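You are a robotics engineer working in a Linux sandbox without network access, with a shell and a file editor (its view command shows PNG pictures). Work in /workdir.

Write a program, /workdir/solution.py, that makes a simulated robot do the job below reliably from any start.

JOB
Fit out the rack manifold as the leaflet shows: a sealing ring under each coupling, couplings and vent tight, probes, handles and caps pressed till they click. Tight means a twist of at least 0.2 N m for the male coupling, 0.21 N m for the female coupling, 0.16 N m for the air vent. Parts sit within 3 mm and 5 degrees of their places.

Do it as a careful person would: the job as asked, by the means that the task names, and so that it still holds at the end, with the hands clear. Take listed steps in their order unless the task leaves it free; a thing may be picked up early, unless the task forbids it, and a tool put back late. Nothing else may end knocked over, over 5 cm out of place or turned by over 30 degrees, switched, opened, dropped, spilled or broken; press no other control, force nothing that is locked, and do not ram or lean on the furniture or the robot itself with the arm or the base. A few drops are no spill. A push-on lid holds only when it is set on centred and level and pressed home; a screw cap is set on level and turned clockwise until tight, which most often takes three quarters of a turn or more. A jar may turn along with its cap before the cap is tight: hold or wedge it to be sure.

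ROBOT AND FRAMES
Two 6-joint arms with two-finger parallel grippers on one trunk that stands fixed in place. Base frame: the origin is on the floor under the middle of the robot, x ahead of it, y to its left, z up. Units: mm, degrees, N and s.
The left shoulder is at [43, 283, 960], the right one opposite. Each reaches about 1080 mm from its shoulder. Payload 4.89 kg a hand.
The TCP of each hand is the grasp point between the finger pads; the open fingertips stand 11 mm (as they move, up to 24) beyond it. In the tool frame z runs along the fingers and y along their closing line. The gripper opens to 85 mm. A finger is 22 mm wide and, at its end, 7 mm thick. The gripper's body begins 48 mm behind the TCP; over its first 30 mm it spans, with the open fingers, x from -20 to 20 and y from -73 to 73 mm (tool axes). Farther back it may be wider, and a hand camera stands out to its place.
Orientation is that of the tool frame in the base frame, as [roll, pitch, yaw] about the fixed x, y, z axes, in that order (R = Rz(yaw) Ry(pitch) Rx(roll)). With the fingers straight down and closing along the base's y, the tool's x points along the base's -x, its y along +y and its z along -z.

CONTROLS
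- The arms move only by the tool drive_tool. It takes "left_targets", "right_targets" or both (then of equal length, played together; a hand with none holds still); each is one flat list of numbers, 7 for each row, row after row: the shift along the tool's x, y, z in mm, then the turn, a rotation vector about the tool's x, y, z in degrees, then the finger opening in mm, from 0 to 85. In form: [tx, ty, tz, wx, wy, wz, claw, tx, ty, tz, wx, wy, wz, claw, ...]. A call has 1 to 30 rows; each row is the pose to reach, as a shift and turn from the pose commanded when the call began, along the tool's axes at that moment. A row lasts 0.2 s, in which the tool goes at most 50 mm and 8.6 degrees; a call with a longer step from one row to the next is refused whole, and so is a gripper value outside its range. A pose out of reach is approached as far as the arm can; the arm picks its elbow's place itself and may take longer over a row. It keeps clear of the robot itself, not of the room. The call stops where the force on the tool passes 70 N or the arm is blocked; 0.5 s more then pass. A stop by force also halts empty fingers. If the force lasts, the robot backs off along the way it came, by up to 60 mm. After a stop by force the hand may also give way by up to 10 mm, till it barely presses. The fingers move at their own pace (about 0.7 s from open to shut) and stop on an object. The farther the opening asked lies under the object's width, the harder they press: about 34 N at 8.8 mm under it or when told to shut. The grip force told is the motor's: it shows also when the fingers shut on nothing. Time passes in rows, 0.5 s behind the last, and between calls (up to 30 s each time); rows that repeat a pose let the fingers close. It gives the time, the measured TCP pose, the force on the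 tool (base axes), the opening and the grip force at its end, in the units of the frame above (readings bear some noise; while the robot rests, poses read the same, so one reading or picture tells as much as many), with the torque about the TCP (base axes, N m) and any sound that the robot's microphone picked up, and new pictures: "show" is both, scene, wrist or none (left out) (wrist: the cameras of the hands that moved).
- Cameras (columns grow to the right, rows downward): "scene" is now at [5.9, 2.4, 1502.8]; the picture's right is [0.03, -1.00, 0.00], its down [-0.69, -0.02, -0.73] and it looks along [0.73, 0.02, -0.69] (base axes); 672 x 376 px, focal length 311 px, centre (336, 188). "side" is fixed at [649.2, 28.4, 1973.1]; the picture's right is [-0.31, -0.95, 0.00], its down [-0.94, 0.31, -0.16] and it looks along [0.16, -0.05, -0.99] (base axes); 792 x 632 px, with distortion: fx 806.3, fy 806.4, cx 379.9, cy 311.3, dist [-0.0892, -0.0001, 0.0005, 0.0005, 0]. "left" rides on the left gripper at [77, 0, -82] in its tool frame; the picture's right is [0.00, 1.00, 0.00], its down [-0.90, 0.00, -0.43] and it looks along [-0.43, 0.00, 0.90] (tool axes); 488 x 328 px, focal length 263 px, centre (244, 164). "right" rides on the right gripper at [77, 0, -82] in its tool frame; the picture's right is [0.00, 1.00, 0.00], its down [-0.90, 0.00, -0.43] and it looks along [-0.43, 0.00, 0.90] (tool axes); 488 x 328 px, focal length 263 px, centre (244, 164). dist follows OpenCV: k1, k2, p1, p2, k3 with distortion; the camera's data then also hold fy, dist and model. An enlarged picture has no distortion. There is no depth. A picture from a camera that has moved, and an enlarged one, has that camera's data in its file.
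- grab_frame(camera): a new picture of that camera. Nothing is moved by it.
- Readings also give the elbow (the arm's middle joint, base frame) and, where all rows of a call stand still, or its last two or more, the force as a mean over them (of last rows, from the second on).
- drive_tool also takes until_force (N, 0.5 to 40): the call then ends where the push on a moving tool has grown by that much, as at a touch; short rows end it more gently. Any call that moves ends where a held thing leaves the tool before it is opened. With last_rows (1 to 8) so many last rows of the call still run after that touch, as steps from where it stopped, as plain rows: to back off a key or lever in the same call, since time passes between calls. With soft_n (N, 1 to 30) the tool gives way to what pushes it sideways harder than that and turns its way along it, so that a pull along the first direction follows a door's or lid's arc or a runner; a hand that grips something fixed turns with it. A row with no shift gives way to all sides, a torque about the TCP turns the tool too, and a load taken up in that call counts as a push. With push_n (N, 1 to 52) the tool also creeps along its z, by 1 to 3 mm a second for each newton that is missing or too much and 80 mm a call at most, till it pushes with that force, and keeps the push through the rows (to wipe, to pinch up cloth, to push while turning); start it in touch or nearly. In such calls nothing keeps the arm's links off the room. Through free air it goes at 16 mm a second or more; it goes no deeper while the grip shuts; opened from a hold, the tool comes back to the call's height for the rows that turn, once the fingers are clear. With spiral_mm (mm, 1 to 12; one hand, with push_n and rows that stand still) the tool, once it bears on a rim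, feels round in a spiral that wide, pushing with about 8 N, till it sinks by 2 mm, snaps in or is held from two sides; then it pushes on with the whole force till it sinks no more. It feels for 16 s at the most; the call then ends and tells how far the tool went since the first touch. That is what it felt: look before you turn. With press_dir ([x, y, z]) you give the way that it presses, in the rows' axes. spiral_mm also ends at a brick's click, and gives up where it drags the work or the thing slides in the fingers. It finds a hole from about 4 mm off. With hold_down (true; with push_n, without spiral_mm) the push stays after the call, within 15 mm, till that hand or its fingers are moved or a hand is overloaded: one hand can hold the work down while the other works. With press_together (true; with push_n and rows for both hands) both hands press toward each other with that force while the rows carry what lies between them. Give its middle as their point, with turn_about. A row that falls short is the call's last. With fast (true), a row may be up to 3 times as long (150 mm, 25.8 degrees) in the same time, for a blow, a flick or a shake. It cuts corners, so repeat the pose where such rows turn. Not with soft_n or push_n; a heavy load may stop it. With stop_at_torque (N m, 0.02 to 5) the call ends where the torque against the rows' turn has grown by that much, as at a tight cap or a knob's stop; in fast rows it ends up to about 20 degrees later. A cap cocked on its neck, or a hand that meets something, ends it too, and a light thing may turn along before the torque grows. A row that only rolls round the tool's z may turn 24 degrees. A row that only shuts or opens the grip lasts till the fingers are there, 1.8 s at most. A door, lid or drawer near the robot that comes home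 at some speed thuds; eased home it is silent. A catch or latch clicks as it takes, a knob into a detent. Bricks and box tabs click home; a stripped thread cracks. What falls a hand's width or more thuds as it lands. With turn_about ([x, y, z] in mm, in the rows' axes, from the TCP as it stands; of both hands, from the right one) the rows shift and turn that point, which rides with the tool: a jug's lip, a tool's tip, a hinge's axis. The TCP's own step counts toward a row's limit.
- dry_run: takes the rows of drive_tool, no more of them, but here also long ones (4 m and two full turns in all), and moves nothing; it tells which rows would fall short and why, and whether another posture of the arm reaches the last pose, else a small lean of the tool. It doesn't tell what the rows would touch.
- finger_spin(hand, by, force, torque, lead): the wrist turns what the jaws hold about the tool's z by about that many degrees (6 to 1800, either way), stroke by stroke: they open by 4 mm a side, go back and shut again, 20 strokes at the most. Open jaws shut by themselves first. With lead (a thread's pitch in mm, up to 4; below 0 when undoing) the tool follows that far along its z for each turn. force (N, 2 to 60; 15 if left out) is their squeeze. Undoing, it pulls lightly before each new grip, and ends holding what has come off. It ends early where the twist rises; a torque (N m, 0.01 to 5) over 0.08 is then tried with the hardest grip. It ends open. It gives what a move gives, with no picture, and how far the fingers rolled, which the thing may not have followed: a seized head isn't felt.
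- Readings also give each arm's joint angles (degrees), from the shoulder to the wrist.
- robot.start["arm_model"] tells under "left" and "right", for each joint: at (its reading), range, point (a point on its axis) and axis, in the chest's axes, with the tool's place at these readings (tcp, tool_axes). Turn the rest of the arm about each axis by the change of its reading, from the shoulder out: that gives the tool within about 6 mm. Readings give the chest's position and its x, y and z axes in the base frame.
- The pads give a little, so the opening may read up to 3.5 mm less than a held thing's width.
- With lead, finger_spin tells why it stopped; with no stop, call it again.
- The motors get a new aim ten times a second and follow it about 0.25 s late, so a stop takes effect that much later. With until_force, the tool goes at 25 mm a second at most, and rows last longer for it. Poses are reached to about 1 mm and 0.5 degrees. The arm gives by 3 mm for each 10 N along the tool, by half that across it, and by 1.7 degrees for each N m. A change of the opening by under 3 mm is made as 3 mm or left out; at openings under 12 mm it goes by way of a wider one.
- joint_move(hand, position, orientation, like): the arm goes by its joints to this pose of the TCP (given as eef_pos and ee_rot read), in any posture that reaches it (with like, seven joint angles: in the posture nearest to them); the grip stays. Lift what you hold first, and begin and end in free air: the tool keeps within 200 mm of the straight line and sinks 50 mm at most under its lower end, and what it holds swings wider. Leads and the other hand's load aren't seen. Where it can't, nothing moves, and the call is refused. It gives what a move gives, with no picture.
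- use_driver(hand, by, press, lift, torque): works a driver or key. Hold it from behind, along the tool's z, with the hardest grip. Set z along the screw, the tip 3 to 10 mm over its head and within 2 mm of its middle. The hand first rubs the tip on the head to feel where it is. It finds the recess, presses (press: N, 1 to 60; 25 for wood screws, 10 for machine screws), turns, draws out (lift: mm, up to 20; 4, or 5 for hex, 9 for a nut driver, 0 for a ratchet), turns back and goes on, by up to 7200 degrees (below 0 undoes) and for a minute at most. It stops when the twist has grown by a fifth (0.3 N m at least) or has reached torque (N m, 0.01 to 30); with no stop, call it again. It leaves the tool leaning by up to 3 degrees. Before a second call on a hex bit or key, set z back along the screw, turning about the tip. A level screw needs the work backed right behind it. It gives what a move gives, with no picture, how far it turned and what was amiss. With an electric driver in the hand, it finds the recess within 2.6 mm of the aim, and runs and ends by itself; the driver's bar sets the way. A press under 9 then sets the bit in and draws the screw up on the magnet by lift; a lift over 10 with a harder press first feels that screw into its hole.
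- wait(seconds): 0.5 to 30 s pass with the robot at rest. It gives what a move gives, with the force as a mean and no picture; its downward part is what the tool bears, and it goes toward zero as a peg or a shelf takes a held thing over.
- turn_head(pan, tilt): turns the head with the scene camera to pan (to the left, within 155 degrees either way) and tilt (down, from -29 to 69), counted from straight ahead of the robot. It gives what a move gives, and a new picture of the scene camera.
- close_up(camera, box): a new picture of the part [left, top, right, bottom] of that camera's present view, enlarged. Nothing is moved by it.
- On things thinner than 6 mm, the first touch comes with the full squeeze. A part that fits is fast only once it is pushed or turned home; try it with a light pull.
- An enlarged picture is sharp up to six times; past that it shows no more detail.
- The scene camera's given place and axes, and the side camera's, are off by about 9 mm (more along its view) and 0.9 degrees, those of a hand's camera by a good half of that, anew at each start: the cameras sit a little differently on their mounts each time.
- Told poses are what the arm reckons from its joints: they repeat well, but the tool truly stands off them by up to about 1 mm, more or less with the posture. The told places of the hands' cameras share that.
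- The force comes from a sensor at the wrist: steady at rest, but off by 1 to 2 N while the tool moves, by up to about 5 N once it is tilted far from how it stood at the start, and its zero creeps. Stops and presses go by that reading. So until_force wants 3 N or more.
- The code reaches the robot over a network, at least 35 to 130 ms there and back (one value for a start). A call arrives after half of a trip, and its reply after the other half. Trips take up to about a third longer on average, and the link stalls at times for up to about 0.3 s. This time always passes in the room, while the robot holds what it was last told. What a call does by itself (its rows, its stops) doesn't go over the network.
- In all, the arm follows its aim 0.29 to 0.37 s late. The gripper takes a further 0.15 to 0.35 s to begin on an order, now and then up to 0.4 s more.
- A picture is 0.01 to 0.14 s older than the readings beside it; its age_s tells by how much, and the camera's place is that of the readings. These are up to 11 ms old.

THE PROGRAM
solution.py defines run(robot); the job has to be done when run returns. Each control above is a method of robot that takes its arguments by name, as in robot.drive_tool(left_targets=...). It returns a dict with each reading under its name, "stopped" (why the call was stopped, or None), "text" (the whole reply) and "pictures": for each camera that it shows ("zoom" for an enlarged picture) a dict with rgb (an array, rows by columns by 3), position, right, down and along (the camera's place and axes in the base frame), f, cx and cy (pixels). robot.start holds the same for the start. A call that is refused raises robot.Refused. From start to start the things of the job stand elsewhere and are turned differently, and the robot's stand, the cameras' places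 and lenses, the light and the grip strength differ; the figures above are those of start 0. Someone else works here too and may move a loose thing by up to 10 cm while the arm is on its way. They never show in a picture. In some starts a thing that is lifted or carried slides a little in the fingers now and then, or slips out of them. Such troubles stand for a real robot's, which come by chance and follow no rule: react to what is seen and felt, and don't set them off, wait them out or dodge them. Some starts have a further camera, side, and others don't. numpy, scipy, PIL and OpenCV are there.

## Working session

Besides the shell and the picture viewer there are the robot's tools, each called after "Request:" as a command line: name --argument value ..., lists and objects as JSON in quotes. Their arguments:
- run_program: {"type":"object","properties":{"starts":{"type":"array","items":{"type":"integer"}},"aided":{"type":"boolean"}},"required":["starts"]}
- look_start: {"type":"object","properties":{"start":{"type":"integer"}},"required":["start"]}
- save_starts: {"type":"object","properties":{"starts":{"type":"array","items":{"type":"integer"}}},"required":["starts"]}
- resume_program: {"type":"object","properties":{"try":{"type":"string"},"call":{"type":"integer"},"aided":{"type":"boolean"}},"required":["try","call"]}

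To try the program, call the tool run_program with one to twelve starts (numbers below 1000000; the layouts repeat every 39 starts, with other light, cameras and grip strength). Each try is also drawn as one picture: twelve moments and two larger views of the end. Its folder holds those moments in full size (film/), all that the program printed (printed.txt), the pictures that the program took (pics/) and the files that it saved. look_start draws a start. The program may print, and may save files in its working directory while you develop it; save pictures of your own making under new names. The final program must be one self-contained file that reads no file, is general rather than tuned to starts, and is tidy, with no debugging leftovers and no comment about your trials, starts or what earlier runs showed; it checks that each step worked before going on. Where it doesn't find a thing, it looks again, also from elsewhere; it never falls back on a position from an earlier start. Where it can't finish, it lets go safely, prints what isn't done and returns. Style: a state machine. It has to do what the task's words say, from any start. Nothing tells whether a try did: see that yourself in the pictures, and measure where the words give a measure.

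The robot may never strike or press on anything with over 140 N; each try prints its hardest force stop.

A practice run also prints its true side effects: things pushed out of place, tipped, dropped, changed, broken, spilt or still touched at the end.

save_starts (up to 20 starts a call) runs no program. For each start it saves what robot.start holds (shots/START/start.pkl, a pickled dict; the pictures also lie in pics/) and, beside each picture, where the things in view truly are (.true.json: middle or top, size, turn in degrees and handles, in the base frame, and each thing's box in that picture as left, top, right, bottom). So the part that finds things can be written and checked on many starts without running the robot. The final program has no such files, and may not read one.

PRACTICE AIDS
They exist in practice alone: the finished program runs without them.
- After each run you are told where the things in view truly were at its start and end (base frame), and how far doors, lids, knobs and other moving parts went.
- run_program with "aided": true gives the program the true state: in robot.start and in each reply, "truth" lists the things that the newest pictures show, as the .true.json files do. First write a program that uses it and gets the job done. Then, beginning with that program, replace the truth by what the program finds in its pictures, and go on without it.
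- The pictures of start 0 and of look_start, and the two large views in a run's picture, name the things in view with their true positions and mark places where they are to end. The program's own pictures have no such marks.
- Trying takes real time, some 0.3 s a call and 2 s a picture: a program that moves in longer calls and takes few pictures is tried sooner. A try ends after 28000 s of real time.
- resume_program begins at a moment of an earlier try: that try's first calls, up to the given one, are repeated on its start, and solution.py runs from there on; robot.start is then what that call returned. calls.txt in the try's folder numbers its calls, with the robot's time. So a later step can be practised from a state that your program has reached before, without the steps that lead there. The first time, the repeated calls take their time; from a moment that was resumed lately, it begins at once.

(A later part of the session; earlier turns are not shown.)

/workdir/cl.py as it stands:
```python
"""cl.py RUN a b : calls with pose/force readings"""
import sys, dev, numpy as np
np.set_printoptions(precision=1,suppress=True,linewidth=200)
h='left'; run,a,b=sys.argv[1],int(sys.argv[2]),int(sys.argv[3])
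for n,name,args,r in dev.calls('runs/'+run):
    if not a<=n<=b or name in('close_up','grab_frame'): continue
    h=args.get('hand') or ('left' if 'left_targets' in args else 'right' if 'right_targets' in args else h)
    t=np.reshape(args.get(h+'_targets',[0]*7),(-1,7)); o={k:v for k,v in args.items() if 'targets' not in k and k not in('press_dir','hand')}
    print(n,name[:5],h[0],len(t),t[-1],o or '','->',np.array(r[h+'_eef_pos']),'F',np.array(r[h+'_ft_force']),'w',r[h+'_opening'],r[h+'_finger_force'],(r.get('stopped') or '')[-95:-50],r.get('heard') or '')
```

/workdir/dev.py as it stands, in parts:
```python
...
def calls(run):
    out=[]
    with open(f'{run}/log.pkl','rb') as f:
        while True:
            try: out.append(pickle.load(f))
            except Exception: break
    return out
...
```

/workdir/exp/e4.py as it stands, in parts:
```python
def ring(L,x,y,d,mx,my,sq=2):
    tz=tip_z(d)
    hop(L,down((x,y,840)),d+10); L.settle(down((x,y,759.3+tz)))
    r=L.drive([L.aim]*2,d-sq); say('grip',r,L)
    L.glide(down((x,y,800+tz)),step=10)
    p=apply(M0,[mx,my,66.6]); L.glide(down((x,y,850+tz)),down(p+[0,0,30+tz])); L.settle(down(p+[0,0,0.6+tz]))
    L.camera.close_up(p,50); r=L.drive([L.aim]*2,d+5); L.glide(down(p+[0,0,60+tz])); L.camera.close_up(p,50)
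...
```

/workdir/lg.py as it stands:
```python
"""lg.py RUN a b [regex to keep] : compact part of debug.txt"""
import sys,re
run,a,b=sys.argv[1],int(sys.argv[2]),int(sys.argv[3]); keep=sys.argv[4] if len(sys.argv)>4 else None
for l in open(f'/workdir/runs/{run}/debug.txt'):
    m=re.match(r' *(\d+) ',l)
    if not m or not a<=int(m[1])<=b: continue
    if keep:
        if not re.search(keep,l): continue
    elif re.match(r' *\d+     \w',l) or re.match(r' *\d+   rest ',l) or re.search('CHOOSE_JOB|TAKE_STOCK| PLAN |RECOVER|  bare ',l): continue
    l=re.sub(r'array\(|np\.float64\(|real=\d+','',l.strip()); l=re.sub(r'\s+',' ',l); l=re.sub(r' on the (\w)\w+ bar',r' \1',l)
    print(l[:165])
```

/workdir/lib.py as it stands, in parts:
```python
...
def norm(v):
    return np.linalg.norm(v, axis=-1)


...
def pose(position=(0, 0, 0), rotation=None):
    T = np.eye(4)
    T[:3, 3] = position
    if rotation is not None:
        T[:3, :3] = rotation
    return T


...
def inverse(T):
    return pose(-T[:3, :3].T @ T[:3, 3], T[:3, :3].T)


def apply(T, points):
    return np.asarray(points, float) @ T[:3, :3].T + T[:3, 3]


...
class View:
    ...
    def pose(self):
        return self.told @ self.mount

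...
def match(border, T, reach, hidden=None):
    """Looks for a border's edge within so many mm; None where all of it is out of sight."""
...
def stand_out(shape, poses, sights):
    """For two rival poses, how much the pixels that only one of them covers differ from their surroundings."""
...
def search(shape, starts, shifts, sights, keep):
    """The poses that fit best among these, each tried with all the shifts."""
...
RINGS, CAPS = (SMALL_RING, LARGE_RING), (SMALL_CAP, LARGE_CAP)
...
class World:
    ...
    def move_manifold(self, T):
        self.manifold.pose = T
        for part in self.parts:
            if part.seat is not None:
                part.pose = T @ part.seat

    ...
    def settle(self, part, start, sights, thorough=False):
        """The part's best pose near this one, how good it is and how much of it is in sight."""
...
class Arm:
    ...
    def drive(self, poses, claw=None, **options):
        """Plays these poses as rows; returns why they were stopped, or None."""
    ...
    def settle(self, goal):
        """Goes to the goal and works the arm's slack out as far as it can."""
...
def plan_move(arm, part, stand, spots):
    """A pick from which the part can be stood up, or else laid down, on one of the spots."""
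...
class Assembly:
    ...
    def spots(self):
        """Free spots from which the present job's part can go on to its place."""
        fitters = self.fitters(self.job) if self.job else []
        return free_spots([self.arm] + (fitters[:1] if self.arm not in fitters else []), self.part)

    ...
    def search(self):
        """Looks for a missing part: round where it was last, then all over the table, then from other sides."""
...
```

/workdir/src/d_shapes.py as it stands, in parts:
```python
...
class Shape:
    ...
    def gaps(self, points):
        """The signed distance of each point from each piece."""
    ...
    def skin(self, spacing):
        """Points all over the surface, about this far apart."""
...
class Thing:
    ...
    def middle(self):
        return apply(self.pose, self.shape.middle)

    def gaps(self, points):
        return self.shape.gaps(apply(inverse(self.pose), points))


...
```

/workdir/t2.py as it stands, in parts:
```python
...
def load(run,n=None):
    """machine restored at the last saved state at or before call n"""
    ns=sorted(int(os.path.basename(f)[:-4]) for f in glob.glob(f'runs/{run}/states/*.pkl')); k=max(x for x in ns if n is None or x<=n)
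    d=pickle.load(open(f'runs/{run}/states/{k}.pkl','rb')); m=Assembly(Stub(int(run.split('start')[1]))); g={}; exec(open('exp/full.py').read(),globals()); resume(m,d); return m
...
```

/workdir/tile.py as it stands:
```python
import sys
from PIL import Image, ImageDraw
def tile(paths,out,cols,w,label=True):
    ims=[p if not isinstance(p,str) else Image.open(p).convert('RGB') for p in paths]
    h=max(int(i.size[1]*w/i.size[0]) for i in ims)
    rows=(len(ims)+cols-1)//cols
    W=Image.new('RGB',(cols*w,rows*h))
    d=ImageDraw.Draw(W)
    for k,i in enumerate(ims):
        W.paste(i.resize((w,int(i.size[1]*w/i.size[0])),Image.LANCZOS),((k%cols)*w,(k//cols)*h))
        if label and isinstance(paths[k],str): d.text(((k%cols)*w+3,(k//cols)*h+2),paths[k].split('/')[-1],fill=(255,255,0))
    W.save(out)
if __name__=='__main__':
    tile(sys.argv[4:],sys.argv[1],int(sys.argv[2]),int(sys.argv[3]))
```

```bash
cd /workdir && cat > t19.py <<'EOF'
from dev import *
import re,sys
np.set_printoptions(precision=1,suppress=True,linewidth=200)
for run in sys.argv[1:]:
    R='runs/'+run; L=open(R+'/debug.txt').read().splitlines(); out=[]
    for i,l in enumerate(L):
        g=re.match(r' *(\d+) +lowered (\w+) \w+ ring.*\[(.*)\]',l)
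        if g:
            hand=[re.search(r'shift (\S+) \[(.*?)\]',x).groups() for x in L[max(i-9,0):i] if 'in hand' in x]
            r=[re.search(r'\[(.*)\] q',x)[1] for x in L[i:i+8] if '  ring [' in x]
            f=lambda s:np.array(s.split(),float)
            out.append('%s slid%s miss%.1f,%.1f off%.1f'%(g[2][0],[f(b).round(1).tolist() for a,b in hand if float(a)>=1.7] or '',norm(f(g[3])[:2]),f(g[3])[2],norm(f(r[0])) if r else -1))
    print(run[9:],' | '.join(out))
EOF
python3 t19.py $(cd runs; ls -d 021*); python3 - <<'EOF'
from dev import *
for n,_,_,r in calls('runs/021_start16'):
    if n in(357,365,369,383): print(n,[(t['centre'],t['tilt']) for t in r['truth'] if t['name']=='large sealing ring' and t['centre'][1]<100],r['right_eef_pos'],r['right_ee_rot'])
EOF
cat runs/021*/debug.txt | awk '/lowered/ && !/ ring /{last=$0; k=$4} /(SCREW|FEEL_SEAT)/ && last{print k, last; last=""}' | python3 -c "
import sys,re,collections,numpy as np
D=collections.defaultdict(list)
for l in sys.stdin:
    g=re.search(r'left (\S+) of \S+ \[(.*?)\]',l); D[l.split()[0]].append((float(g[1]),np.linalg.norm(np.array(g[2].split(),float))))
for k,v in D.items(): v=np.array(v); print(k,len(v),'left',np.sort(v[:,0])[[0,1,len(v)//2,-2,-1]],'lat',np.sort(v[:,1])[-4:].round(1))"
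```

```text
1 g slid miss0.4,-0.2 off1.3 | g slid miss0.5,-0.2 off0.5 | o slid miss0.3,-0.3 off0.5 | o slid miss0.1,-0.1 off0.2
11 g slid miss0.4,-0.4 off0.4 | g slid miss0.2,-0.6 off1.9 | o slid miss0.6,-0.7 off1.3 | o slid miss0.7,-0.4 off0.5
13 g slid miss0.4,-0.2 off0.5 | g slid miss0.5,-0.1 off0.2 | o slid miss0.2,-0.1 off1.0 | o slid[[2.2, 0.1, 0.8]] miss0.0,-0.7 off0.7
16 g slid miss0.3,-0.4 off0.3 | g slid miss0.7,-0.1 off0.3 | o slid[[0.2, -0.6, 2.4]] miss1.0,-2.0 off2.8 | o slid[[0.3, -0.6, 2.5]] miss0.3,0.5 off0.6
2 g slid miss0.6,-0.1 off0.1 | g slid miss1.5,-0.1 off1.3 | o slid miss0.6,-0.1 off1.0 | o slid miss0.2,-0.3 off0.9
23 g slid miss0.3,-0.3 off0.6 | g slid miss0.3,-0.3 off0.6 | o slid miss0.4,-0.5 off1.3 | o slid miss0.2,-0.1 off0.4
25 g slid miss0.5,-0.3 off0.6 | g slid miss0.1,-0.4 off0.1 | o slid miss0.3,0.1 off1.1 | o slid miss0.6,-0.2 off0.3
3 g slid miss0.5,-0.5 off0.2 | g slid miss0.2,-0.4 off0.6 | o slid miss0.1,-0.2 off0.3 | o slid miss0.5,-0.5 off0.5
30 g slid miss0.6,-0.5 off1.1 | g slid miss0.6,-0.3 off0.2 | o slid miss0.4,-0.4 off0.8 | o slid miss0.3,-0.2 off0.9
35 g slid miss0.5,-0.2 off1.2 | g slid miss0.7,-0.5 off0.3 | o slid miss0.8,0.1 off1.3 | o slid miss0.2,-0.3 off0.1
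37 g slid miss0.7,-0.3 off0.1 | g slid miss0.5,-0.3 off0.5
9 g slid miss0.3,-0.1 off0.7 | g slid miss0.8,-0.6 off0.4 | o slid miss0.1,-0.3 off0.5 | o slid miss0.4,-0.3 off1.1
male 24 left [2.2 3.3 4.3 4.8 5.7] lat [1.3 1.3 1.5 4.8]
female 21 left [4.3 4.8 5.9 6.4 7.2] lat [ 4.1  4.3  6.2 14.9]
air 12 left [2.6 2.7 4.2 5.8 6.8] lat [0.9 0.9 1.1 1.4]
probe 24 left [-0.1  5.2  7.7 13.4 13.4] lat [2.3 2.3 2.8 6.1]
handle 24 left [1.9 1.9 2.3 4.5 5.4] lat [1.  1.  1.7 1.9]
small 24 left [-1.9 -1.5  1.2  6.3 10. ] lat [1.9 2.  2.1 2.1]
large 20 left [-1.  -1.   1.3  3.3  4.8] lat [1.6 1.9 2.4 2.5]Traceback (most recent call last):
  File "<stdin>", line 3, in <module>
KeyError: 'right_eef_pos'
```

```bash
cd /workdir && cat > t20.py <<'EOF'
from t2 import *
lib.DEBUG=False; log=lambda *a:None
CASES=(('021_start37',560,'large ring',(802,-62)),('021_start3',1240,'probe',(814,69)),('021_start16',1935,'probe',(816,-98)),('021_start16',1330,'red female',(908,-48)))
def case(run,n,name,xy):
    m=load(run,n); W=m.world; m.use=lambda a:a
    m.part=p=min((p for p in W.parts if name in p.name and p.pose is not None),key=lambda p:norm(p.middle[:2]-xy)); return m,W,p
if __name__=='__main__':
  for c in CASES:
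    m,W,p=case(*c); M=W.manifold.pose; print(c[0],p.name,'local',apply(inverse(M),p.middle),p.pose[:3,2]@M[:3,:3],'q %.2f'%p.quality)
    for dy in (-20,-10,0,10,20):
        row=[]; t0=time.time()
        for dx in (-60,-30,0,30,60):
            W.move_manifold(M@pose((dx,dy,0))); gap=W.gaps(apply(p.pose,p.shape.skin(4.)),[W.manifold]).min()
            best=None
            for a in m.arms:
                m.arm=a; k=plan_move(a,p,p.kind in RINGS,m.spots()); best=k.cost if k and (best is None or k.cost<best) else best
            row.append(('  - ' if best is None else '%4.1f'%best)+('x' if gap<-.5 else ' '))
        print('  dy',dy,*row,'%.0fs'%(time.time()-t0))
EOF
python3 t20.py; grep -n "^def finger_shape" -A32 src/d_shapes.py
```

```text
Still running in the background as job /tmp/bash_jobs.1000/56f0e8daa19c (pid 7027).
```

```bash
cd /workdir && J=/tmp/bash_jobs.1000/56f0e8daa19c; cat $J/rc 2>/dev/null; cat $J/stdout | head -70; tail -3 $J/stderr; ps aux | grep t20 | grep -v grep | wc -l
```

```text
0
021_start37 orange large ring local [ 4.23 35.55  1.41] [ 0. -0.  1.] q 0.80
  dy -20   -     -     -     -     -   0s
  dy -10   -     -     -     -     -   0s
  dy 0   -     -     -     -     -   0s
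  dy 10   -     -     -     -     -   0s
  dy 20   -     -     -     -     -   0s
021_start3 white probe local [ 72.34 -14.85   8.94] [-1.   -0.03  0.  ] q 0.58
  dy -20   - x   - x   -     -     -   7s
  dy -10   - x   - x   -     -     -   8s
  dy 0   - x   - x   -     -     -   5s
  dy 10   - x   - x   - x   - x   - x 4s
  dy 20   - x   - x   - x   - x   - x 5s
021_start16 white probe local [81.23 10.47 27.5 ] [-0. -0. -1.] q 0.65
  dy -20   - x   - x   - x   - x   - x 109s
  dy -10   - x   - x   - x   - x   - x 118s
  dy 0   - x   - x   -     -     -   136s
  dy 10   - x   - x   -     -     -   144s
  dy 20   - x   - x   -     -     -   125s
021_start16 red female coupling local [ 31.52 102.55  13.5 ] [ 0.85 -0.52 -0.  ] q 0.72
  dy -20  1.2   1.2   1.9   1.2   1.9  5s
  dy -10  1.9   1.9   3.6   1.9   2.5  7s
  dy 0  2.6x  2.6    -    2.6    -   6s
  dy 10   - x   -     -     -     -   5s
  dy 20   - x   - x   - x   - x   - x 5s
173:def finger_shape(opening):
174-    tip, w = finger_tip(opening), opening / 2
175-    pieces = []
176-    for side in ((1, 1), (-1, 1)):
177-        backing = np.array([(w + 7, tip - 6.5), (w + 13.5, tip - 13), (w + 13.5, tip - 44), (w + 7, tip - 44)])
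178-        pieces += [block("hand", (-11, 11), (side[0] * w, side[0] * (w + 7)), (tip - 37.5, tip)),
179-                   prism("hand", 0, (-7, 7), backing * side)]
180-    return Shape(*pieces)
181-
182-
183-@functools.lru_cache(None)
184-def link_shape(opening):
185-    """The levers that carry the fingers."""
186-    tip, w = finger_tip(opening), opening / 2
187-    y, z = np.interp(opening, (0, 30, 85), (56, 61, 62)), np.interp(opening, (0, 30, 85), (-64, -71, -88))
188-    outer = np.array([(w + 7, tip - 40), (w + 28, tip - 44), (w + 32, tip - 50), (y + 7, z), (y, z - 8), (30, -95)])
189-    inner = np.array([(w + 2, tip - 39), (w + 12, tip - 37), (20, -80), (7, -80)])
190-    return Shape(*(prism("hand", 0, (-half, half), outline * side)
191-                   for side in ((1, 1), (-1, 1)) for half, outline in ((13.5, outer), (19.5, inner))))
192-
193-
194-@functools.lru_cache(None)
195-def hand_shape():
196-    """The gripper's body with the camera."""
197-    return Shape(block("hand", (-20, 20), (-18, 18), (-100, -48)), barrel("hand", 78, -190, -98),
198-                 block("hand", (-53, 38), (-17, 17), (-122, -82)), block("hand", (64, 99), (-14, 14), (-117, -80)),
199-                 block("hand", (30, 80), (-8, 8), (-140, -100)))
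0
```

```bash
cd /workdir
python3 lg.py 021_start23 944 975 "located|grip|in hand|set down|SETB"; python3 cl.py 021_start23 961 964 | cut -c1-130; python3 lg.py 021_start1 1255 1300 "located|pre-gr|  met|grip"; python3 - <<'EOF'
from dev import *
for run,n,k in (('021_start23',961,'probe'),('021_start1',1262,'large dust')):
    for m,_,_,r in calls('runs/'+run):
        if n-3<=m<=n+3 and r.get('pictures'): print(m,[(t['centre'],t['tilt']) for t in r['truth'] if k in t['name']])
EOF
```

```text
944 SETBACK MOVE_PART white probe r | the left arm was stopped: stopped in row 3 (left hand): the held thing left the tool; the commanded pose is now the measured on
950 located white probe ([892.71, 372.75, 758.82]), [ 0.82, -0.58, -0. ]), 0.69)
957 grip white probe width 17.5 of 18 force 32.2 tilt 0 cost 0.6 patch on pad [-4. 0. -4.5] miss [ 0.26 -0.17 0.28]
960 in hand white probe q 0.37 near 0.42 far 0.42 shift 0.9 [-0.83 -0.02 0.39] axis [0.01 0.15 1.28]
962 in hand white probe q 0.33 near 0.39 far 0.40 shift 1.2 [-0.88 -0.16 0.22] axis [0.03 0.39 1.97]
964 SETBACK MOVE_PART white probe r | something is in the way of the white probe
966 in hand white probe q 0.35 near 0.41 far 0.41 shift 1.2 [-0.9 -0.15 0.2 ] axis [0.04 0.4 2.01]
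968 SETBACK RECOVER white probe r | something is in the way of the white probe
970 in hand white probe q 0.37 near 0.40 far 0.40 shift 1.1 [-0.87 -0.17 0.14] axis [0.02 0.39 1.68]
972 SETBACK RECOVER white probe r | something is in the way of the white probe
961 drive l 20 [  74.1 -506.8   34.7   -0.    -0.   -53.2    9. ]  -> [541.5   1.  803.6] F [0.1 0.6 0.9] w 17.5 31.3  
963 drive l 6 [ 0.  0. 30.  0.  0.  0.  9.] {'until_force': 7} -> [542.    0.4 784.6] F [0.3 0.8 2. ] w 17.5 31.2  much as was ask
964 drive l 3 [ -0.  -0. -30.   0.   0.   0.   9.]  -> [541.5   0.8 814.8] F [-0.2  0.9  0.7] w 17.5 30.9  
1262 located blue large cap ([ 762.12, -152.79, 757.92]), [0., 0., 1.]), 0.8)
1264 pre-grasp blue large cap q 0.95 seen 1.00 moved 0.6 turn 0.0
1266 met [-0.4 -0.08 3.41] [-1.1 0.4 2. ]
1273 located blue large cap ([ 761.7 , -152.67, 757.92]), [ 0., -0., 1.]), 0.79)
1275 pre-grasp blue large cap q 0.95 seen 1.00 moved 0.7 turn 0.0
1277 met [-0.58 0.32 3.51] [-0.3 0.5 1. ]
1284 located blue large cap ([ 761.47, -152.6 , 757.92]), [0., 0., 1.]), 0.81)
1286 pre-grasp blue large cap q 0.95 seen 1.00 moved 0.3 turn 0.0
1288 met [-0.65 -0.21 3.71] [-0.4 -0.2 0.7]
960 [([544.0, 4.0, 749.0], 90), ([892.0, 373.0, 820.0], 90)]
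962 [([544.0, 4.0, 749.0], 90), ([539.0, 0.0, 785.0], 90)]
1261 [([762.0, -154.0, 757.0], 0), ([832.0, 80.0, 855.0], 0)]
1262 [([762.0, -154.0, 757.0], 0), ([832.0, 80.0, 855.0], 0)]
1264 [([762.0, -154.0, 757.0], 0), ([832.0, 80.0, 855.0], 0)]
```

```bash
cd /workdir && wc -l src/*.py && cat src/h_arm.py
```

```text
   109 src/a_geometry.py
    65 src/b_kinematics.py
   118 src/c_camera.py
   199 src/d_shapes.py
   248 src/e_fitting.py
   156 src/f_parts.py
   238 src/g_world.py
   337 src/h_arm.py
   257 src/j_survey.py
   244 src/k_grips.py
   141 src/l_handling.py
   193 src/m_mounting.py
   338 src/n_machine.py
  2643 total

# ---------------------------------------------------------------------------
# The robot's arms and cameras
# ---------------------------------------------------------------------------

class Setback(Exception):
    """A step did not work out; the state machine decides how to go on."""


class Upset(Setback):
    """A setback which shows that the table is not as it was surveyed."""


class Link:
    """Passes calls to the robot and keeps its newest readings."""

    def __init__(self, robot):
        self.robot = robot
        self.readings = dict(robot.start)
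        self.sounds = []

    def call(self, control, **arguments):
        try:
            reply = getattr(self.robot, control)(**arguments)
        except self.robot.Refused as refusal:
            raise Setback(f"{control} was refused: {refusal}") from None
        self.readings.update(reply)
        if reply.get("heard"):
            self.sounds.append(str(reply["heard"]))
            if DEBUG: log('  heard', reply["heard"])
        return reply


class Camera:
    def __init__(self, link, name):
        self.link, self.name = link, name
        self.mount = np.eye(4)
        self.whole = View(link.robot.start["pictures"][name])
        self.balance = colour_balance(self.whole.rgb)

    def told(self):
        return self.whole.told

    def develop(self, picture):
        return View(picture, self.mount, self.balance)

    def outlook(self, told=None):
        """The camera's whole field as it stands now, without taking a picture."""
        view = copy.copy(self.whole)
        view.told, view.mount = self.told() if told is None else told, self.mount
        return view

    def picture(self):
        return self.develop(self.link.call("grab_frame", camera=self.name)["pictures"][self.name])

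    def close_up(self, point, height):
        """An enlarged picture that covers this many mm round the point."""
        view = self.outlook()
        share = np.clip(height * view.scale(point) / view.size[1], 1 / 6, 1.0)
        if share > 0.9:
            return self.picture()
        half = view.size * share / 2
        centre = np.clip(view.project(point) + 0.5, half, view.size - half)
        box = np.clip(np.r_[centre - half, centre + half], 0, np.r_[view.size, view.size])
        reply = self.link.call("close_up", camera=self.name, box=box.tolist())
        return self.develop(reply["pictures"]["zoom"])


class HandCamera(Camera):
    def __init__(self, link, arm):
        super().__init__(link, arm.name)
        self.arm = arm
        self.in_tool = inverse(arm.pose) @ self.whole.told

    def told(self):
        return self.arm.pose @ self.in_tool

    def develop(self, picture):
        view, opening = super().develop(picture), round(min(self.arm.opening, 85))
        view.told = self.arm.corrected(view.told @ inverse(self.in_tool)) @ self.in_tool
        tool = view.told @ inverse(self.in_tool)
        view.gripper = [Thing("hand", shape, tool) for shape in (finger_shape(opening), link_shape(opening))]
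        if self.arm.load:
            view.gripper.append(Thing("load", self.arm.load.shape, tool @ self.arm.load.pose))
        return view


class Arm:
    """The aim is the commanded pose. The arm's own reckoning is corrected by an offset and, for each span, a height."""

    ROW_MM, ROW_DEGREES, ROWS = 46.0, 8.2, 30
    GIVE = 0.3

    def __init__(self, link, name, world):
        self.link, self.name, self.world = link, name, world
        self.load, self.grip_width = None, 0.0
        self.offset, self.heights = np.zeros(2), {}
        self.sign = 1.0 if name == "left" else -1.0
        self.model = Kinematics(link.readings["arm_model"][name], np.array(link.readings["chest position"]))
        self.base = self.model.base * self.model.mirror
        self.aim, self.claw = self.pose, min(self.opening, 85.0)
        self.camera = HandCamera(link, self)

    def reading(self, what):
        return np.array(self.link.readings[f"{self.name}_{what}"], float)

    @property
    def pose(self):
        rotation = Rotation.from_euler("xyz", self.reading("ee_rot"), degrees=True)
        return self.corrected(pose(self.reading("eef_pos"), rotation.as_matrix()))

    def span(self, point):
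        return norm((point - self.base)[..., :2])

    def corrected(self, T, sign=1.0):
        """A pose of the arm's own reckoning in the common frame, or with the other sign the reverse."""
        height = np.interp(self.span(T[:3, 3]), *zip(*sorted(self.heights.items()))) if self.heights else 0.0
        return shifted(T, sign * np.r_[self.offset, height])

    def correct(self, point, shift):
        """Learns that the hand stands this much off its reckoning at this point."""
        told = self.corrected(self.aim, -1)
        self.offset = self.offset + shift[:2]
        self.heights[self.span(point)] = self.corrected(pose(point))[2, 3] - point[2] + shift[2]
        self.aim = self.corrected(told)

    @property
    def opening(self):
        return float(self.reading("opening"))

    @property
    def force(self):
        return self.reading("ft_force")

    def act(self, control, **arguments):
        """A control that moves the hand by itself."""
        reply = self.link.call(control, hand=self.name, **arguments)
        self.aim, self.claw = self.pose, min(self.opening, 85.0)
        return reply

    def astray(self):
        """Whether the hand's position, and whether its turn, differ from the aim by more than the arm gives."""
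        miss, give = untwist(inverse(self.aim) @ self.pose), self.GIVE * max(norm(self.force) - 3, 0)
        return norm(miss[:3]) > 1.6 + give, norm(miss[3:]) > 1.0 + give

    def drive(self, poses, claw=None, **options):
        """Plays these poses as rows; returns why they were stopped, or None."""
        self.claw = self.claw if claw is None else float(np.clip(claw, 0, 85))
        poses = list(poses)
        while True:
            rows = [untwist(inverse(self.corrected(self.aim, -1)) @ self.corrected(p, -1)) for p in poses[:self.ROWS]]
            count = next((k for k, row in enumerate(rows) if k and norm(row[3:]) > 150), len(rows))
            targets = np.c_[rows[:count], np.full(count, self.claw)].ravel().tolist()
            stop = self.link.call("drive_tool", **{f"{self.name}_targets": targets}, **options)["stopped"]
            self.aim, poses = poses[count - 1], poses[count:]
            if stop or "push_n" in options:
                self.aim = self.pose if stop else pose(self.pose[:3, 3] - self.GIVE * options["push_n"] * EZ, self.aim[:3, :3])
                return stop
            if any(self.astray()):
                self.rest()
                goal, (shifted_off, turned_off) = self.aim, self.astray()
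                self.aim = pose((self.pose if shifted_off else goal)[:3, 3], (self.pose if turned_off else goal)[:3, :3])
                if len(self.rows_to(self.aim, goal, 15.0)) > 1:
                    return "it fell short of its goal"
            if not poses:
                return None
            poses = self.rows_to(self.aim, poses[0]) + poses[1:]

    def play(self, rows, claw=None):
        """Rows through free air, until the hand rests at the last of them."""
        goal = rows[-1]
        for _ in range(3):
            stop = self.drive(rows + [goal], claw)
            if stop:
                raise (Upset if "force" in stop or "blocked" in stop else Setback)(f"the {self.name} arm was stopped: {stop}")
            if np.allclose(self.aim, goal):
                return
            rows = self.rows_to(self.aim, goal)
        raise Setback(f"the {self.name} arm does not reach its goal")

    def push(self, force, rows=5, **options):
        """Presses straight down with this force, then eases off; returns why it was stopped, or None."""
        stop = self.drive([self.aim] * rows, push_n=force, press_dir=(-self.aim[2, :3]).tolist(), **options)
        if not stop:
            self.drive([shifted(self.aim, self.GIVE * force * EZ)])
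        return stop

    def rows_to(self, start, goal, step=ROW_MM):
        change = untwist(inverse(start) @ goal)
        count = math.ceil(max(norm(change[:3]) / step, norm(change[3:]) / self.ROW_DEGREES, 1) - 0.01)
        return [start @ twist(change * k / count) for k in range(1, count + 1)]

    def rows_through(self, goals, step=ROW_MM):
        rows = [self.aim]
        for goal in goals:
            rows += self.rows_to(rows[-1], goal, step)
        return rows[1:]

    def glide(self, *goals, claw=None, step=ROW_MM):
        self.play(self.rows_through(goals, step), claw)

    def swing(self, start, goal):
        """Poses from start to goal with the joints moving evenly."""
        first, last = self.model.solve(start)[0], self.model.solve(goal)[0]
        change = untwist(inverse(start) @ goal)
        count = math.ceil(max(norm(change[:3]) / self.ROW_MM, norm(change[3:]) / self.ROW_DEGREES, 1))
        while True:
            rows = [self.model.forward(first + (last - first) * k / count) for k in range(count + 1)]
            steps = np.array([untwist(inverse(a) @ b) for a, b in zip(rows, rows[1:])])
            excess = max(norm(steps[:, :3]).max() / self.ROW_MM, norm(steps[:, 3:]).max() / self.ROW_DEGREES)
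            if excess <= 1:
                return rows[1:]
            count = max(count + 1, int(count * excess))

    def settle(self, goal):
        """Goes to the goal and works the arm's slack out as far as it can."""
        if norm(self.aim[:3, 3] - goal[:3, 3]) > 0.01:
            self.glide(goal)
        for _ in range(3):
            miss = untwist(inverse(self.pose) @ goal)
            if norm(miss[:3]) > 0.5 or norm(miss[3:]) > 0.5:
                self.play([self.aim @ twist(0.5 * miss)])

    def feel(self, goal, force, step=4.0):
        """Goes toward the goal until it touches something; tells whether it did."""
        start = self.aim
        stop = self.drive(self.rows_to(start, goal, step), until_force=force)
        if stop and "force" not in stop:
            raise Setback(f"the {self.name} arm was stopped: {stop}")
        if stop and "row's line" in stop:
            way = goal[:3, 3] - start[:3, 3]
            self.aim = blend(start, goal, (self.pose[:3, 3] - start[:3, 3]) @ way / (way @ way))
        return bool(stop)

    def rise(self, height, step=25.0, claw=None):
        """Goes straight up, or up and inward where the arm's reach ends."""
        self.glide(self.within_reach(shifted(self.aim, height * EZ), 3), claw=claw, step=step)

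    def within_reach(self, T, spare=15.0):
        """The pose drawn toward the arm's base until the arm reaches it."""
        poses = shifted(T, np.outer(np.arange(0, 300, 3.0), unit((self.base - T[:3, 3]) * (1, 1, 0))))
        return poses[self.model.reaches(poses, spare).argmax()]

    def set_claw(self, opening):
        self.drive([self.aim] * 2, opening)
        return self.opening

    def rest(self):
        self.link.call("wait", seconds=0.5)

    def room(self, poses, opening, things, load=None, spacing=14.0, fingers=True, table=True):
        """The least distance of the arm, its hand and a load from the table and the things, for each pose."""
        shapes = [hand_shape(), link_shape(round(opening))] + [finger_shape(round(opening))] * fingers
        points = [shape.skin(spacing) for shape in shapes] + ([apply(load.pose, load.shape.skin(spacing / 2))] if load else [])
        placed = carried(poses, np.vstack(points))
        joints = self.model.solve(poses)[2]
        along = np.array([(1, 0, 0, 0), (0, 1, 0, 0), (0, 0, 1, 0), (0, 0, 0.8, 0.2), (0, 0, 0.6, 0.4), (0, 0, 0.3, 0.7)])
        links = self.world.clearance(along @ joints, things, 95.0) - 68
        hand = (self.world.clearance if table else self.world.gaps)(placed, things)
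        return np.minimum(hand.min(-1), links.min(-1))

    def lifted(self, T):
        """Poses within reach over this one, from the lowest up."""
        inward = unit((self.base - T[:3, 3]) * (1, 1, 0))
        for height in (0, 50, 100, 170, 260):
            options = [shifted(T, height * EZ + back * inward) for back in (0, 30, 70, 130) if back <= height]
            yield from itertools.islice((option for option in options if self.model.reaches(option, 4)), 1)

    def route(self, start, goal, opening):
        """Rows from start to goal that keep clear of everything, or None."""
        things = self.world.known()
        room = lambda rows: self.room(rows, opening, things, self.load, 22.0).min()
        ends = []
        for T in (start, goal):
            least = min(room([T]) - 1.5, 4.0)
            ends.append([top for top in self.lifted(T) if room(self.rows_to(T, top, 8.0)) > least] or [T])
        for a, b in sorted(itertools.product(*ends), key=lambda ab: ab[0][2, 3] + ab[1][2, 3]):
            rows = self.swing(a, b)
            halves = [blend(p, q, 0.5) for p, q in zip([a] + rows, rows)]
            needed = 18.0 if len(rows) > 3 else min(18.0, room([a, b]) - 2)
            if self.model.reaches(np.array(rows), 2).all() and room(rows + halves) > needed:
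                up = self.rows_to(start, a) + [a] if norm(a[:3, 3] - start[:3, 3]) > 1 else []
                down = [b] + self.rows_to(b, goal) if norm(b[:3, 3] - goal[:3, 3]) > 1 else []
                return up + rows + down
        return None

    def travel(self, goal, claw=None):
        """Goes to a free pose by a way that touches nothing."""
        opening = max(self.opening, claw or 0.0)
        rows = self.route(self.aim, goal, opening)
        if rows is None:
            home = fingers_down((520, 300 * self.sign, self.world.level + 300))
            legs = self.route(self.aim, home, opening), self.route(home, goal, opening)
            if None in legs:
                raise Setback(f"no free way for the {self.name} arm")
            rows = legs[0] + legs[1]
        self.play(rows + [goal] * 2, claw)

    def park(self):
        goal = fingers_down((400, 600 * self.sign, self.world.level + 270))
        if norm(self.pose[:3, 3] - goal[:3, 3]) > 20:
            self.travel(goal, None if self.load else 85)

    def effort(self, poses, start=None):
        """Roughly the seconds that it takes to get to these poses."""
        start = self.aim if start is None else start
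        turned = abs(self.model.solve(poses)[0] - self.model.solve(start)[0]).max(-1)
        return np.maximum(turned / 40, norm(np.asarray(poses)[..., :3, 3] - start[:3, 3]) / 230)

    def vantage(self, point, distance, apart_from=(), ignoring=()):
        """A pose from which the camera looks down at the point, well apart from the given eyes."""
        camera = self.camera.in_tool @ self.camera.mount
        out = unit((point - self.base) * (1, 1, 0))
        leans = [turn(np.cross(out, EZ), a) @ turn(out, b) for a, b in
                 ((0, 0), (-12, 0), (12, 0), (25, 0), (38, 0), (0, 18), (0, -18), (25, 18), (25, -18))]
        turns = np.array([lean @ frame(-EZ, heading(yaw)) for lean in leans for yaw in range(0, 360, 30)])
        aims = unit([(u, v, 1) for u in (-0.3, 0, 0.3) for v in (-0.25, -0.05)])
        rays = np.einsum("nij,aj->nai", turns @ camera[:3, :3], aims).reshape(-1, 3)
        poses = np.tile(np.eye(4), (len(rays), 1, 1))
        poses[:, :3, :3] = np.repeat(turns, len(aims), 0)
        poses[:, :3, 3] = point - rays * distance - poses[:, :3, :3] @ camera[:3, 3]
        cost = (np.degrees(np.arccos(-rays[:, 2])) / 16) ** 2 + self.effort(poses)
        for eye in apart_from:
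            cost += (np.maximum(32 - np.degrees(np.arccos((rays @ unit(point - eye)).clip(-1, 1))), 0) / 4) ** 2
        things = self.world.known(*ignoring)
        lines = point - rays[:, None] * np.arange(15, 130, 8.0)[:, None]
        cost += 0.5 * np.maximum(16 - self.world.gaps(lines, things).min(1), 0)
        for k in np.argsort(np.where(self.model.reaches(poses, 12), cost, np.inf))[:60]:
            if self.model.reaches(poses[k], 12) and self.room([poses[k]], 85, self.world.known(), self.load, 22.0) > 12:
                return poses[k]
        raise Setback(f"the {self.name} arm finds no place to look from")

    def look(self, point, distance, height, apart_from=(), ignoring=()):
        """Goes and takes a picture that covers this many mm round the point."""
        goal = self.vantage(point, distance, apart_from, ignoring)
        self.travel(goal, None if self.load else 85)
        return self.camera.close_up(point, height)
```

```bash
cd /workdir && cat src/n_machine.py
```

```text
# ---------------------------------------------------------------------------
# The state machine
# ---------------------------------------------------------------------------

State = enum.Enum("State", "SPOT_MANIFOLD CALIBRATE SURVEY TAKE_STOCK FEEL_TABLE CHOOSE_JOB BRING_NEARER LOCATE SEARCH "
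                           "PLAN MOVE_PART FIT CHECK_RING FEEL_SEAT SCREW PRESS CHECK_HOME RECOVER FINISH END")


class Assembly:
    """Each state has a method of its name, which does the state's work and returns the next state."""

    JOB_SETBACKS, JOB_MOVES, JOB_TRIES, ALL_SETBACKS = 12, 24, 3, 40

    def __init__(self, robot):
        self.link, self.world, self.jobs = Link(robot), World(), make_jobs()
        self.arms = [Arm(self.link, name, self.world) for name in ("left", "right")]
        self.head = Camera(self.link, "scene")
        self.arm, self.job, self.part, self.pick, self.stand = self.arms[0], None, None, None, False
        self.findings, self.surveyed, self.levelled = {}, False, False
        self.views, self.visited = [], []
        self.setbacks = self.failed_recoveries = 0

    def run(self):
        state = State.SPOT_MANIFOLD
        while state is not State.END:
            if DEBUG: trace(self, state)
            try:
                state = getattr(self, state.name.lower())()
            except Setback as setback:
                state = self.set_back(state, setback)

    def set_back(self, state, setback):
        print(f"Setback: {setback}.")
        if DEBUG: log('SETBACK', state.name, self.job, '|', setback)
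        self.setbacks += 1
        self.failed_recoveries = self.failed_recoveries + 1 if state is State.RECOVER else 0
        if self.job:
            self.job.setbacks += 1
        if isinstance(setback, Upset) or (self.job and self.job.setbacks % 3 == 0):
            self.surveyed = False
        return State.RECOVER if self.setbacks < self.ALL_SETBACKS and self.failed_recoveries < 5 else State.FINISH

    def use(self, arm):
        """Makes this the working arm, with the other one out of its way."""
        for other in self.arms:
            if other is not arm:
                self.arm = other
                other.park()
        self.arm = arm
        return arm

    def nearest_arms(self, point):
        """The arms, the one that is better placed for this point first."""
        return sorted(self.arms, key=lambda arm: arm.span(point) - 40 * (arm is self.arm))

    def fitters(self, job):
        place = self.world.place(job.port)
        return [arm for arm in self.nearest_arms(place) if spare_reach(arm, place) > 8]

    def spots(self):
        """Free spots from which the present job's part can go on to its place."""
        fitters = self.fitters(self.job) if self.job else []
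        return free_spots([self.arm] + (fitters[:1] if self.arm not in fitters else []), self.part)

    def spot_manifold(self):
        for arm in self.arms:
            arm.park()
        middle = np.r_[self.world.AREA.mean(0), self.world.level + BAR_TOP]
        for pan, aside in ((None, 0), (20, 300), (-20, -300), (0, 0)):
            if pan is not None:
                self.link.call("turn_head", pan=pan, tilt=45)
                self.head.whole = self.head.picture()
            T, score = spot_manifold(self.world, [self.head.close_up(middle + aside * EY, 460)])
            if DEBUG: log('  scene score %.2f' % score)
            if score > 0.3:
                self.world.move_manifold(T)
                return State.CALIBRATE if len(self.findings) < 2 else State.SURVEY
        raise Setback("the manifold is not in sight")

    def calibrate(self):
        for arm in self.arms:
            if arm not in self.findings:
                self.findings[arm] = calibrate(self.use(arm))
        reconcile(self.world, self.findings)
        return State.SURVEY

    def survey(self):
        world = self.world
        if world.fixtures:
            find_manifold(self.use(self.nearest_arms(world.manifold.middle)[0]))
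        arms = sorted(self.arms, key=lambda arm: arm is not self.arm)
        self.views, self.visited = [view for arm in arms for view in overview(self.use(arm))], []
        find_fixtures(world, self.views)
        if DEBUG: log('  fixtures', [(f.name, f.pose[:2, 3].round(), round(bearing(f.pose[:3, 0]))) for f in world.fixtures])
        self.surveyed = True
        return State.TAKE_STOCK

    def take_stock(self):
        """Inspects the places where the last wide views show something of a missing part's colour."""
        spots = [spot for spot in leads(self.world, self.views) if all(norm(spot - old) > 25 for old in self.visited)]
        if not spots or len(self.visited) > 30:
            if DEBUG: stock(self)
            return State.CHOOSE_JOB if self.levelled else State.FEEL_TABLE
        spot = min(spots[:8], key=lambda p: (self.nearest_arms(p)[0] is not self.arm, norm(p - self.arm.aim[:3, 3])))
        self.visited.append(spot)
        inspect(self.use(self.nearest_arms(spot)[0]), spot)
        return State.TAKE_STOCK

    def feel_table(self):
        self.levelled = True
        for arm in sorted(self.arms, key=lambda arm: arm is not self.arm):
            for spot, _ in free_spots([arm], None)[:1]:
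                touch_table(self.use(arm), spot)
        return State.CHOOSE_JOB

    def open_jobs(self):
        return [job for job in self.jobs if not job.done and job.setbacks < self.JOB_SETBACKS]

    def choose_job(self):
        self.job = job = next((job for job in self.open_jobs() if job.needs is None or job.needs.done), None)
        if job is None:
            return State.FINISH
        if not all(self.fitters(other) for other in self.open_jobs()) and (job.setbacks < 3 or not self.fitters(job)):
            return State.BRING_NEARER
        if job.part is None:
            return State.LOCATE
        self.use(self.arm if self.arm in self.fitters(job) else self.fitters(job)[0])
        return State.CHECK_RING if job.kind in RINGS else State.FEEL_SEAT

    def bring_nearer(self):
        """Drags the manifold to where the arms reach all its ports, after clearing the way."""
        world = self.world
        shift, in_the_way = plan_drag(self.arms, [job.port for job in self.open_jobs()])
        if DEBUG: log('  drag', shift, [p.name for p in in_the_way])
        world.reserved = [Thing("manifold", world.manifold.shape, shifted(world.manifold.pose, shift))]
        self.count_move()
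        if in_the_way:
            return self.clear_away(in_the_way)
        arm, T = plan_bar_grip(self.arms, shift)
        drag(self.use(arm), T, shift)
        find_manifold(arm)
        world.reserved, self.job.moves = [], self.job.moves - 0.5
        return State.CHOOSE_JOB

    def count_move(self):
        self.job.moves += 1
        if self.job.moves > self.JOB_MOVES:
            self.job.setbacks = self.JOB_SETBACKS
            raise Setback(f"the {self.job} does not come any nearer to being fitted")

    def locate(self):
        """Chooses a part for the job and measures how it lies now."""
        job, place = self.job, self.world.place(self.job.port)
        parts = [part for part in self.world.loose() if (part.kind, part.colour) == (job.kind, job.colour)]
        self.part = part = min(parts, key=lambda p: math.inf if p.pose is None else norm(p.middle - place))
        if part.pose is None:
            return State.SEARCH
        self.count_move()
        inspect(self.use(self.nearest_arms(part.middle)[0]), part.middle)
        if DEBUG: log('  located', part.name, part.pose is not None and (part.middle, part.pose[:3, 2], round(float(part.quality), 2)))
        return State.LOCATE if part.pose is None else State.PLAN

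    def search(self):
        """Looks for a missing part: round where it was last, then all over the table, then from other sides."""
        job, place = self.job, self.part.last_seen
        job.searches += 1
        self.views, self.visited = [], []
        if place is not None:
            self.part.last_seen, place = None, np.r_[place[:2], self.world.level]
            job.searches -= 1
            arm = self.use(self.nearest_arms(place)[0])
            for _ in range(2):
                self.views.append(arm.look(place, 340, 400, [view.eye for view in self.views]))
        elif job.searches % 2:
            return State.SURVEY
        elif job.searches < 5:
            for spot in hiding_places(self.world):
                arm, eyes = self.use(self.nearest_arms(spot)[0]), [spot + 300 * EZ] * (job.searches > 2)
                self.views.append(arm.look(spot, 300, 400, eyes))
        else:
            job.setbacks = self.JOB_SETBACKS
            raise Setback(f"the {self.part.name} is nowhere to be seen")
        return State.TAKE_STOCK

    def plan(self):
        """Fits the part if it lies right for that; else stands it up, lays it in the open, or clears its neighbours."""
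        job, part = self.job, self.part
        off = inverse(self.world.manifold.pose @ job.seat) @ part.pose
        if norm(off[:2, 3]) < 3 and off[2, 3] < job.depth - 1.2 and off[2, 2] > 0.995 and job.tries < self.JOB_TRIES:
            job.part, part.seat = part, job.seat @ off
            return State.CHOOSE_JOB
        for arm in self.nearest_arms(part.middle):
            self.pick = plan_fitting(arm, job, part) if arm in self.fitters(job) else None
            if self.pick:
                self.use(arm)
                return State.FIT
        if self.choose_move(part.kind is not PROBE):
            return State.MOVE_PART
        skin = apply(part.pose, part.shape.skin(6.0))
        gaps = {other: self.world.gaps(skin, [other], 60.0).min() for other in self.world.loose()
                if other is not part and other.pose is not None}
        return self.clear_away(sorted((other for other in gaps if gaps[other] < 45), key=gaps.get))

    def choose_move(self, may_stand):
        """Finds an arm and a pick for moving the present part to a free spot; tells whether there is one."""
        working = self.arm
        for self.arm in self.nearest_arms(self.part.middle):
            spots = self.spots()
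            standing = plan_move(self.arm, self.part, True, spots) if may_stand else None
            awkward = not standing or standing.cost > 9 + 3 * self.part.times_laid
            lying = plan_move(self.arm, self.part, False, spots) if awkward else None
            if DEBUG: log('  moves', self.arm.name, standing and round(standing.cost, 1), lying and round(lying.cost, 1))
            self.stand = bool(standing and (not lying or standing.cost < lying.cost + 6))
            self.pick = standing if self.stand else lying
            if self.pick:
                self.use(self.arm)
                return True
        self.arm = working
        return False

    def clear_away(self, parts):
        for self.part in parts:
            inspect(self.use(self.nearest_arms(self.part.middle)[0]), self.part.middle)
            if self.part.pose is None:
                return State.CHOOSE_JOB
            if self.choose_move(self.part.kind is not PROBE):
                return State.MOVE_PART
        raise Setback(f"there is no way to get at what is needed for the {self.job}")

    def move_part(self):
        take(self.arm, self.part, self.pick)
        set_down(self.arm, self.part, self.pick.hold, self.stand, self.spots())
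        return State.CHOOSE_JOB

    def fit(self):
        arm, job, part = self.arm, self.job, self.part
        take(arm, part, self.pick)
        view = locate_place(arm, job)
        if job.torque and job.needs and ring_offset(self.world, job.needs, view) > 3:
            job.needs.done = False
            raise Setback(f"the ring for the {job} is not in its seat")
        self.link.sounds.clear()
        insert(arm, job, part)
        job.part, job.tries, job.clicked = part, 0, "snap" in self.link.sounds
        part.seat, held = inverse(self.world.manifold.pose) @ arm.pose @ arm.load.pose, arm.load.pose
        if job.torque and norm(held[:2, 3]) < 1.5 and angle_between(held[:3, 2], -EZ) < 2.5:
            part.pose, arm.load = arm.pose @ held, None
            return State.SCREW
        let_go(arm, part, 2.5 if job.kind in RINGS else 5.0)
        return State.CHECK_RING if job.kind in RINGS else State.FEEL_SEAT

    def give_up_seat(self):
        """From now on the job's part counts as lying loose somewhere near its place."""
        job = self.job
        job.part.lose(self.world.place(job.port))
        job.part = None
        raise Setback(f"the {job} does not sit in its place")

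    def accept(self):
        job = self.job
        job.part.seat, job.done = job.seat, True
        self.world.move_manifold(self.world.manifold.pose)
        print(f"Fitted: the {job}.")
        return State.CHOOSE_JOB

    def check_ring(self):
        self.job.tries += 1
        if ring_offset(self.world, self.job, locate_place(self.arm, self.job)) > 2.0:
            self.give_up_seat()
        return self.accept()

    def feel_seat(self):
        """Touches the part that was put in its place, to see whether it can be fastened there."""
        arm, job = self.arm, self.job
        proud = touch_top(arm, job)
        if not -3 < proud < job.depth - 1.2 or job.tries >= self.JOB_TRIES:
            arm.rise(30)
            self.give_up_seat()
        if not job.torque:
            return State.PRESS
        arm.rise(15)
        grip_in_place(arm, job, proud)
        return State.SCREW

    def screw(self):
        self.job.tries += 1
        screw_home(self.arm, self.job)
        return State.CHECK_HOME

    def press(self):
        self.job.tries += 1
        press_home(self.arm, self.job)
        self.arm.rise(6, 6.0)
        if not self.job.clicked:
            raise Setback(f"the {self.job} has not clicked")
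        return State.CHECK_HOME

    def check_home(self):
        """A part that has clicked or got tight must also stand at the right height."""
        proud = touch_top(self.arm, self.job)
        self.arm.rise(30)
        if abs(proud) > 2.3:
            self.job.clicked = False
            raise Setback(f"the {self.job} is not down in its place")
        return self.accept()

    def recover(self):
        """Gets the hand free and empty, then takes up the work where it stands."""
        arm = self.arm
        if arm.load and not still_holds(arm):
            self.part.lose(arm.pose[:3, 3])
            arm.load = None
        if arm.load and self.failed_recoveries > 1:
            abandon(arm, self.part)
        if arm.room([arm.aim], arm.opening, self.world.known(), arm.load) < 15:
            arm.feel(arm.within_reach(shifted(arm.aim, 50 * EZ), 3), 12, 5.0)
        if arm.load:
            set_down(arm, self.part, self.pick.hold, self.part.kind is not PROBE, self.spots())
        return State.CHOOSE_JOB if self.surveyed else State.SPOT_MANIFOLD

    def finish(self):
        """Lets go of whatever is held, takes both hands clear and reports."""
        for arm in sorted(self.arms, key=lambda arm: arm is not self.arm):
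            try:
                if arm.load:
                    abandon(arm, self.part)
                arm.park()
            except Setback as setback:
                print(f"The {arm.name} arm stays where it is: {setback}.")
        left = [str(job) for job in self.jobs if not job.done]
        print("Not done: " + "; ".join(left) + "." if left else "The manifold is fitted out.")
        return State.END


def run(robot):
    Assembly(robot).run()
```

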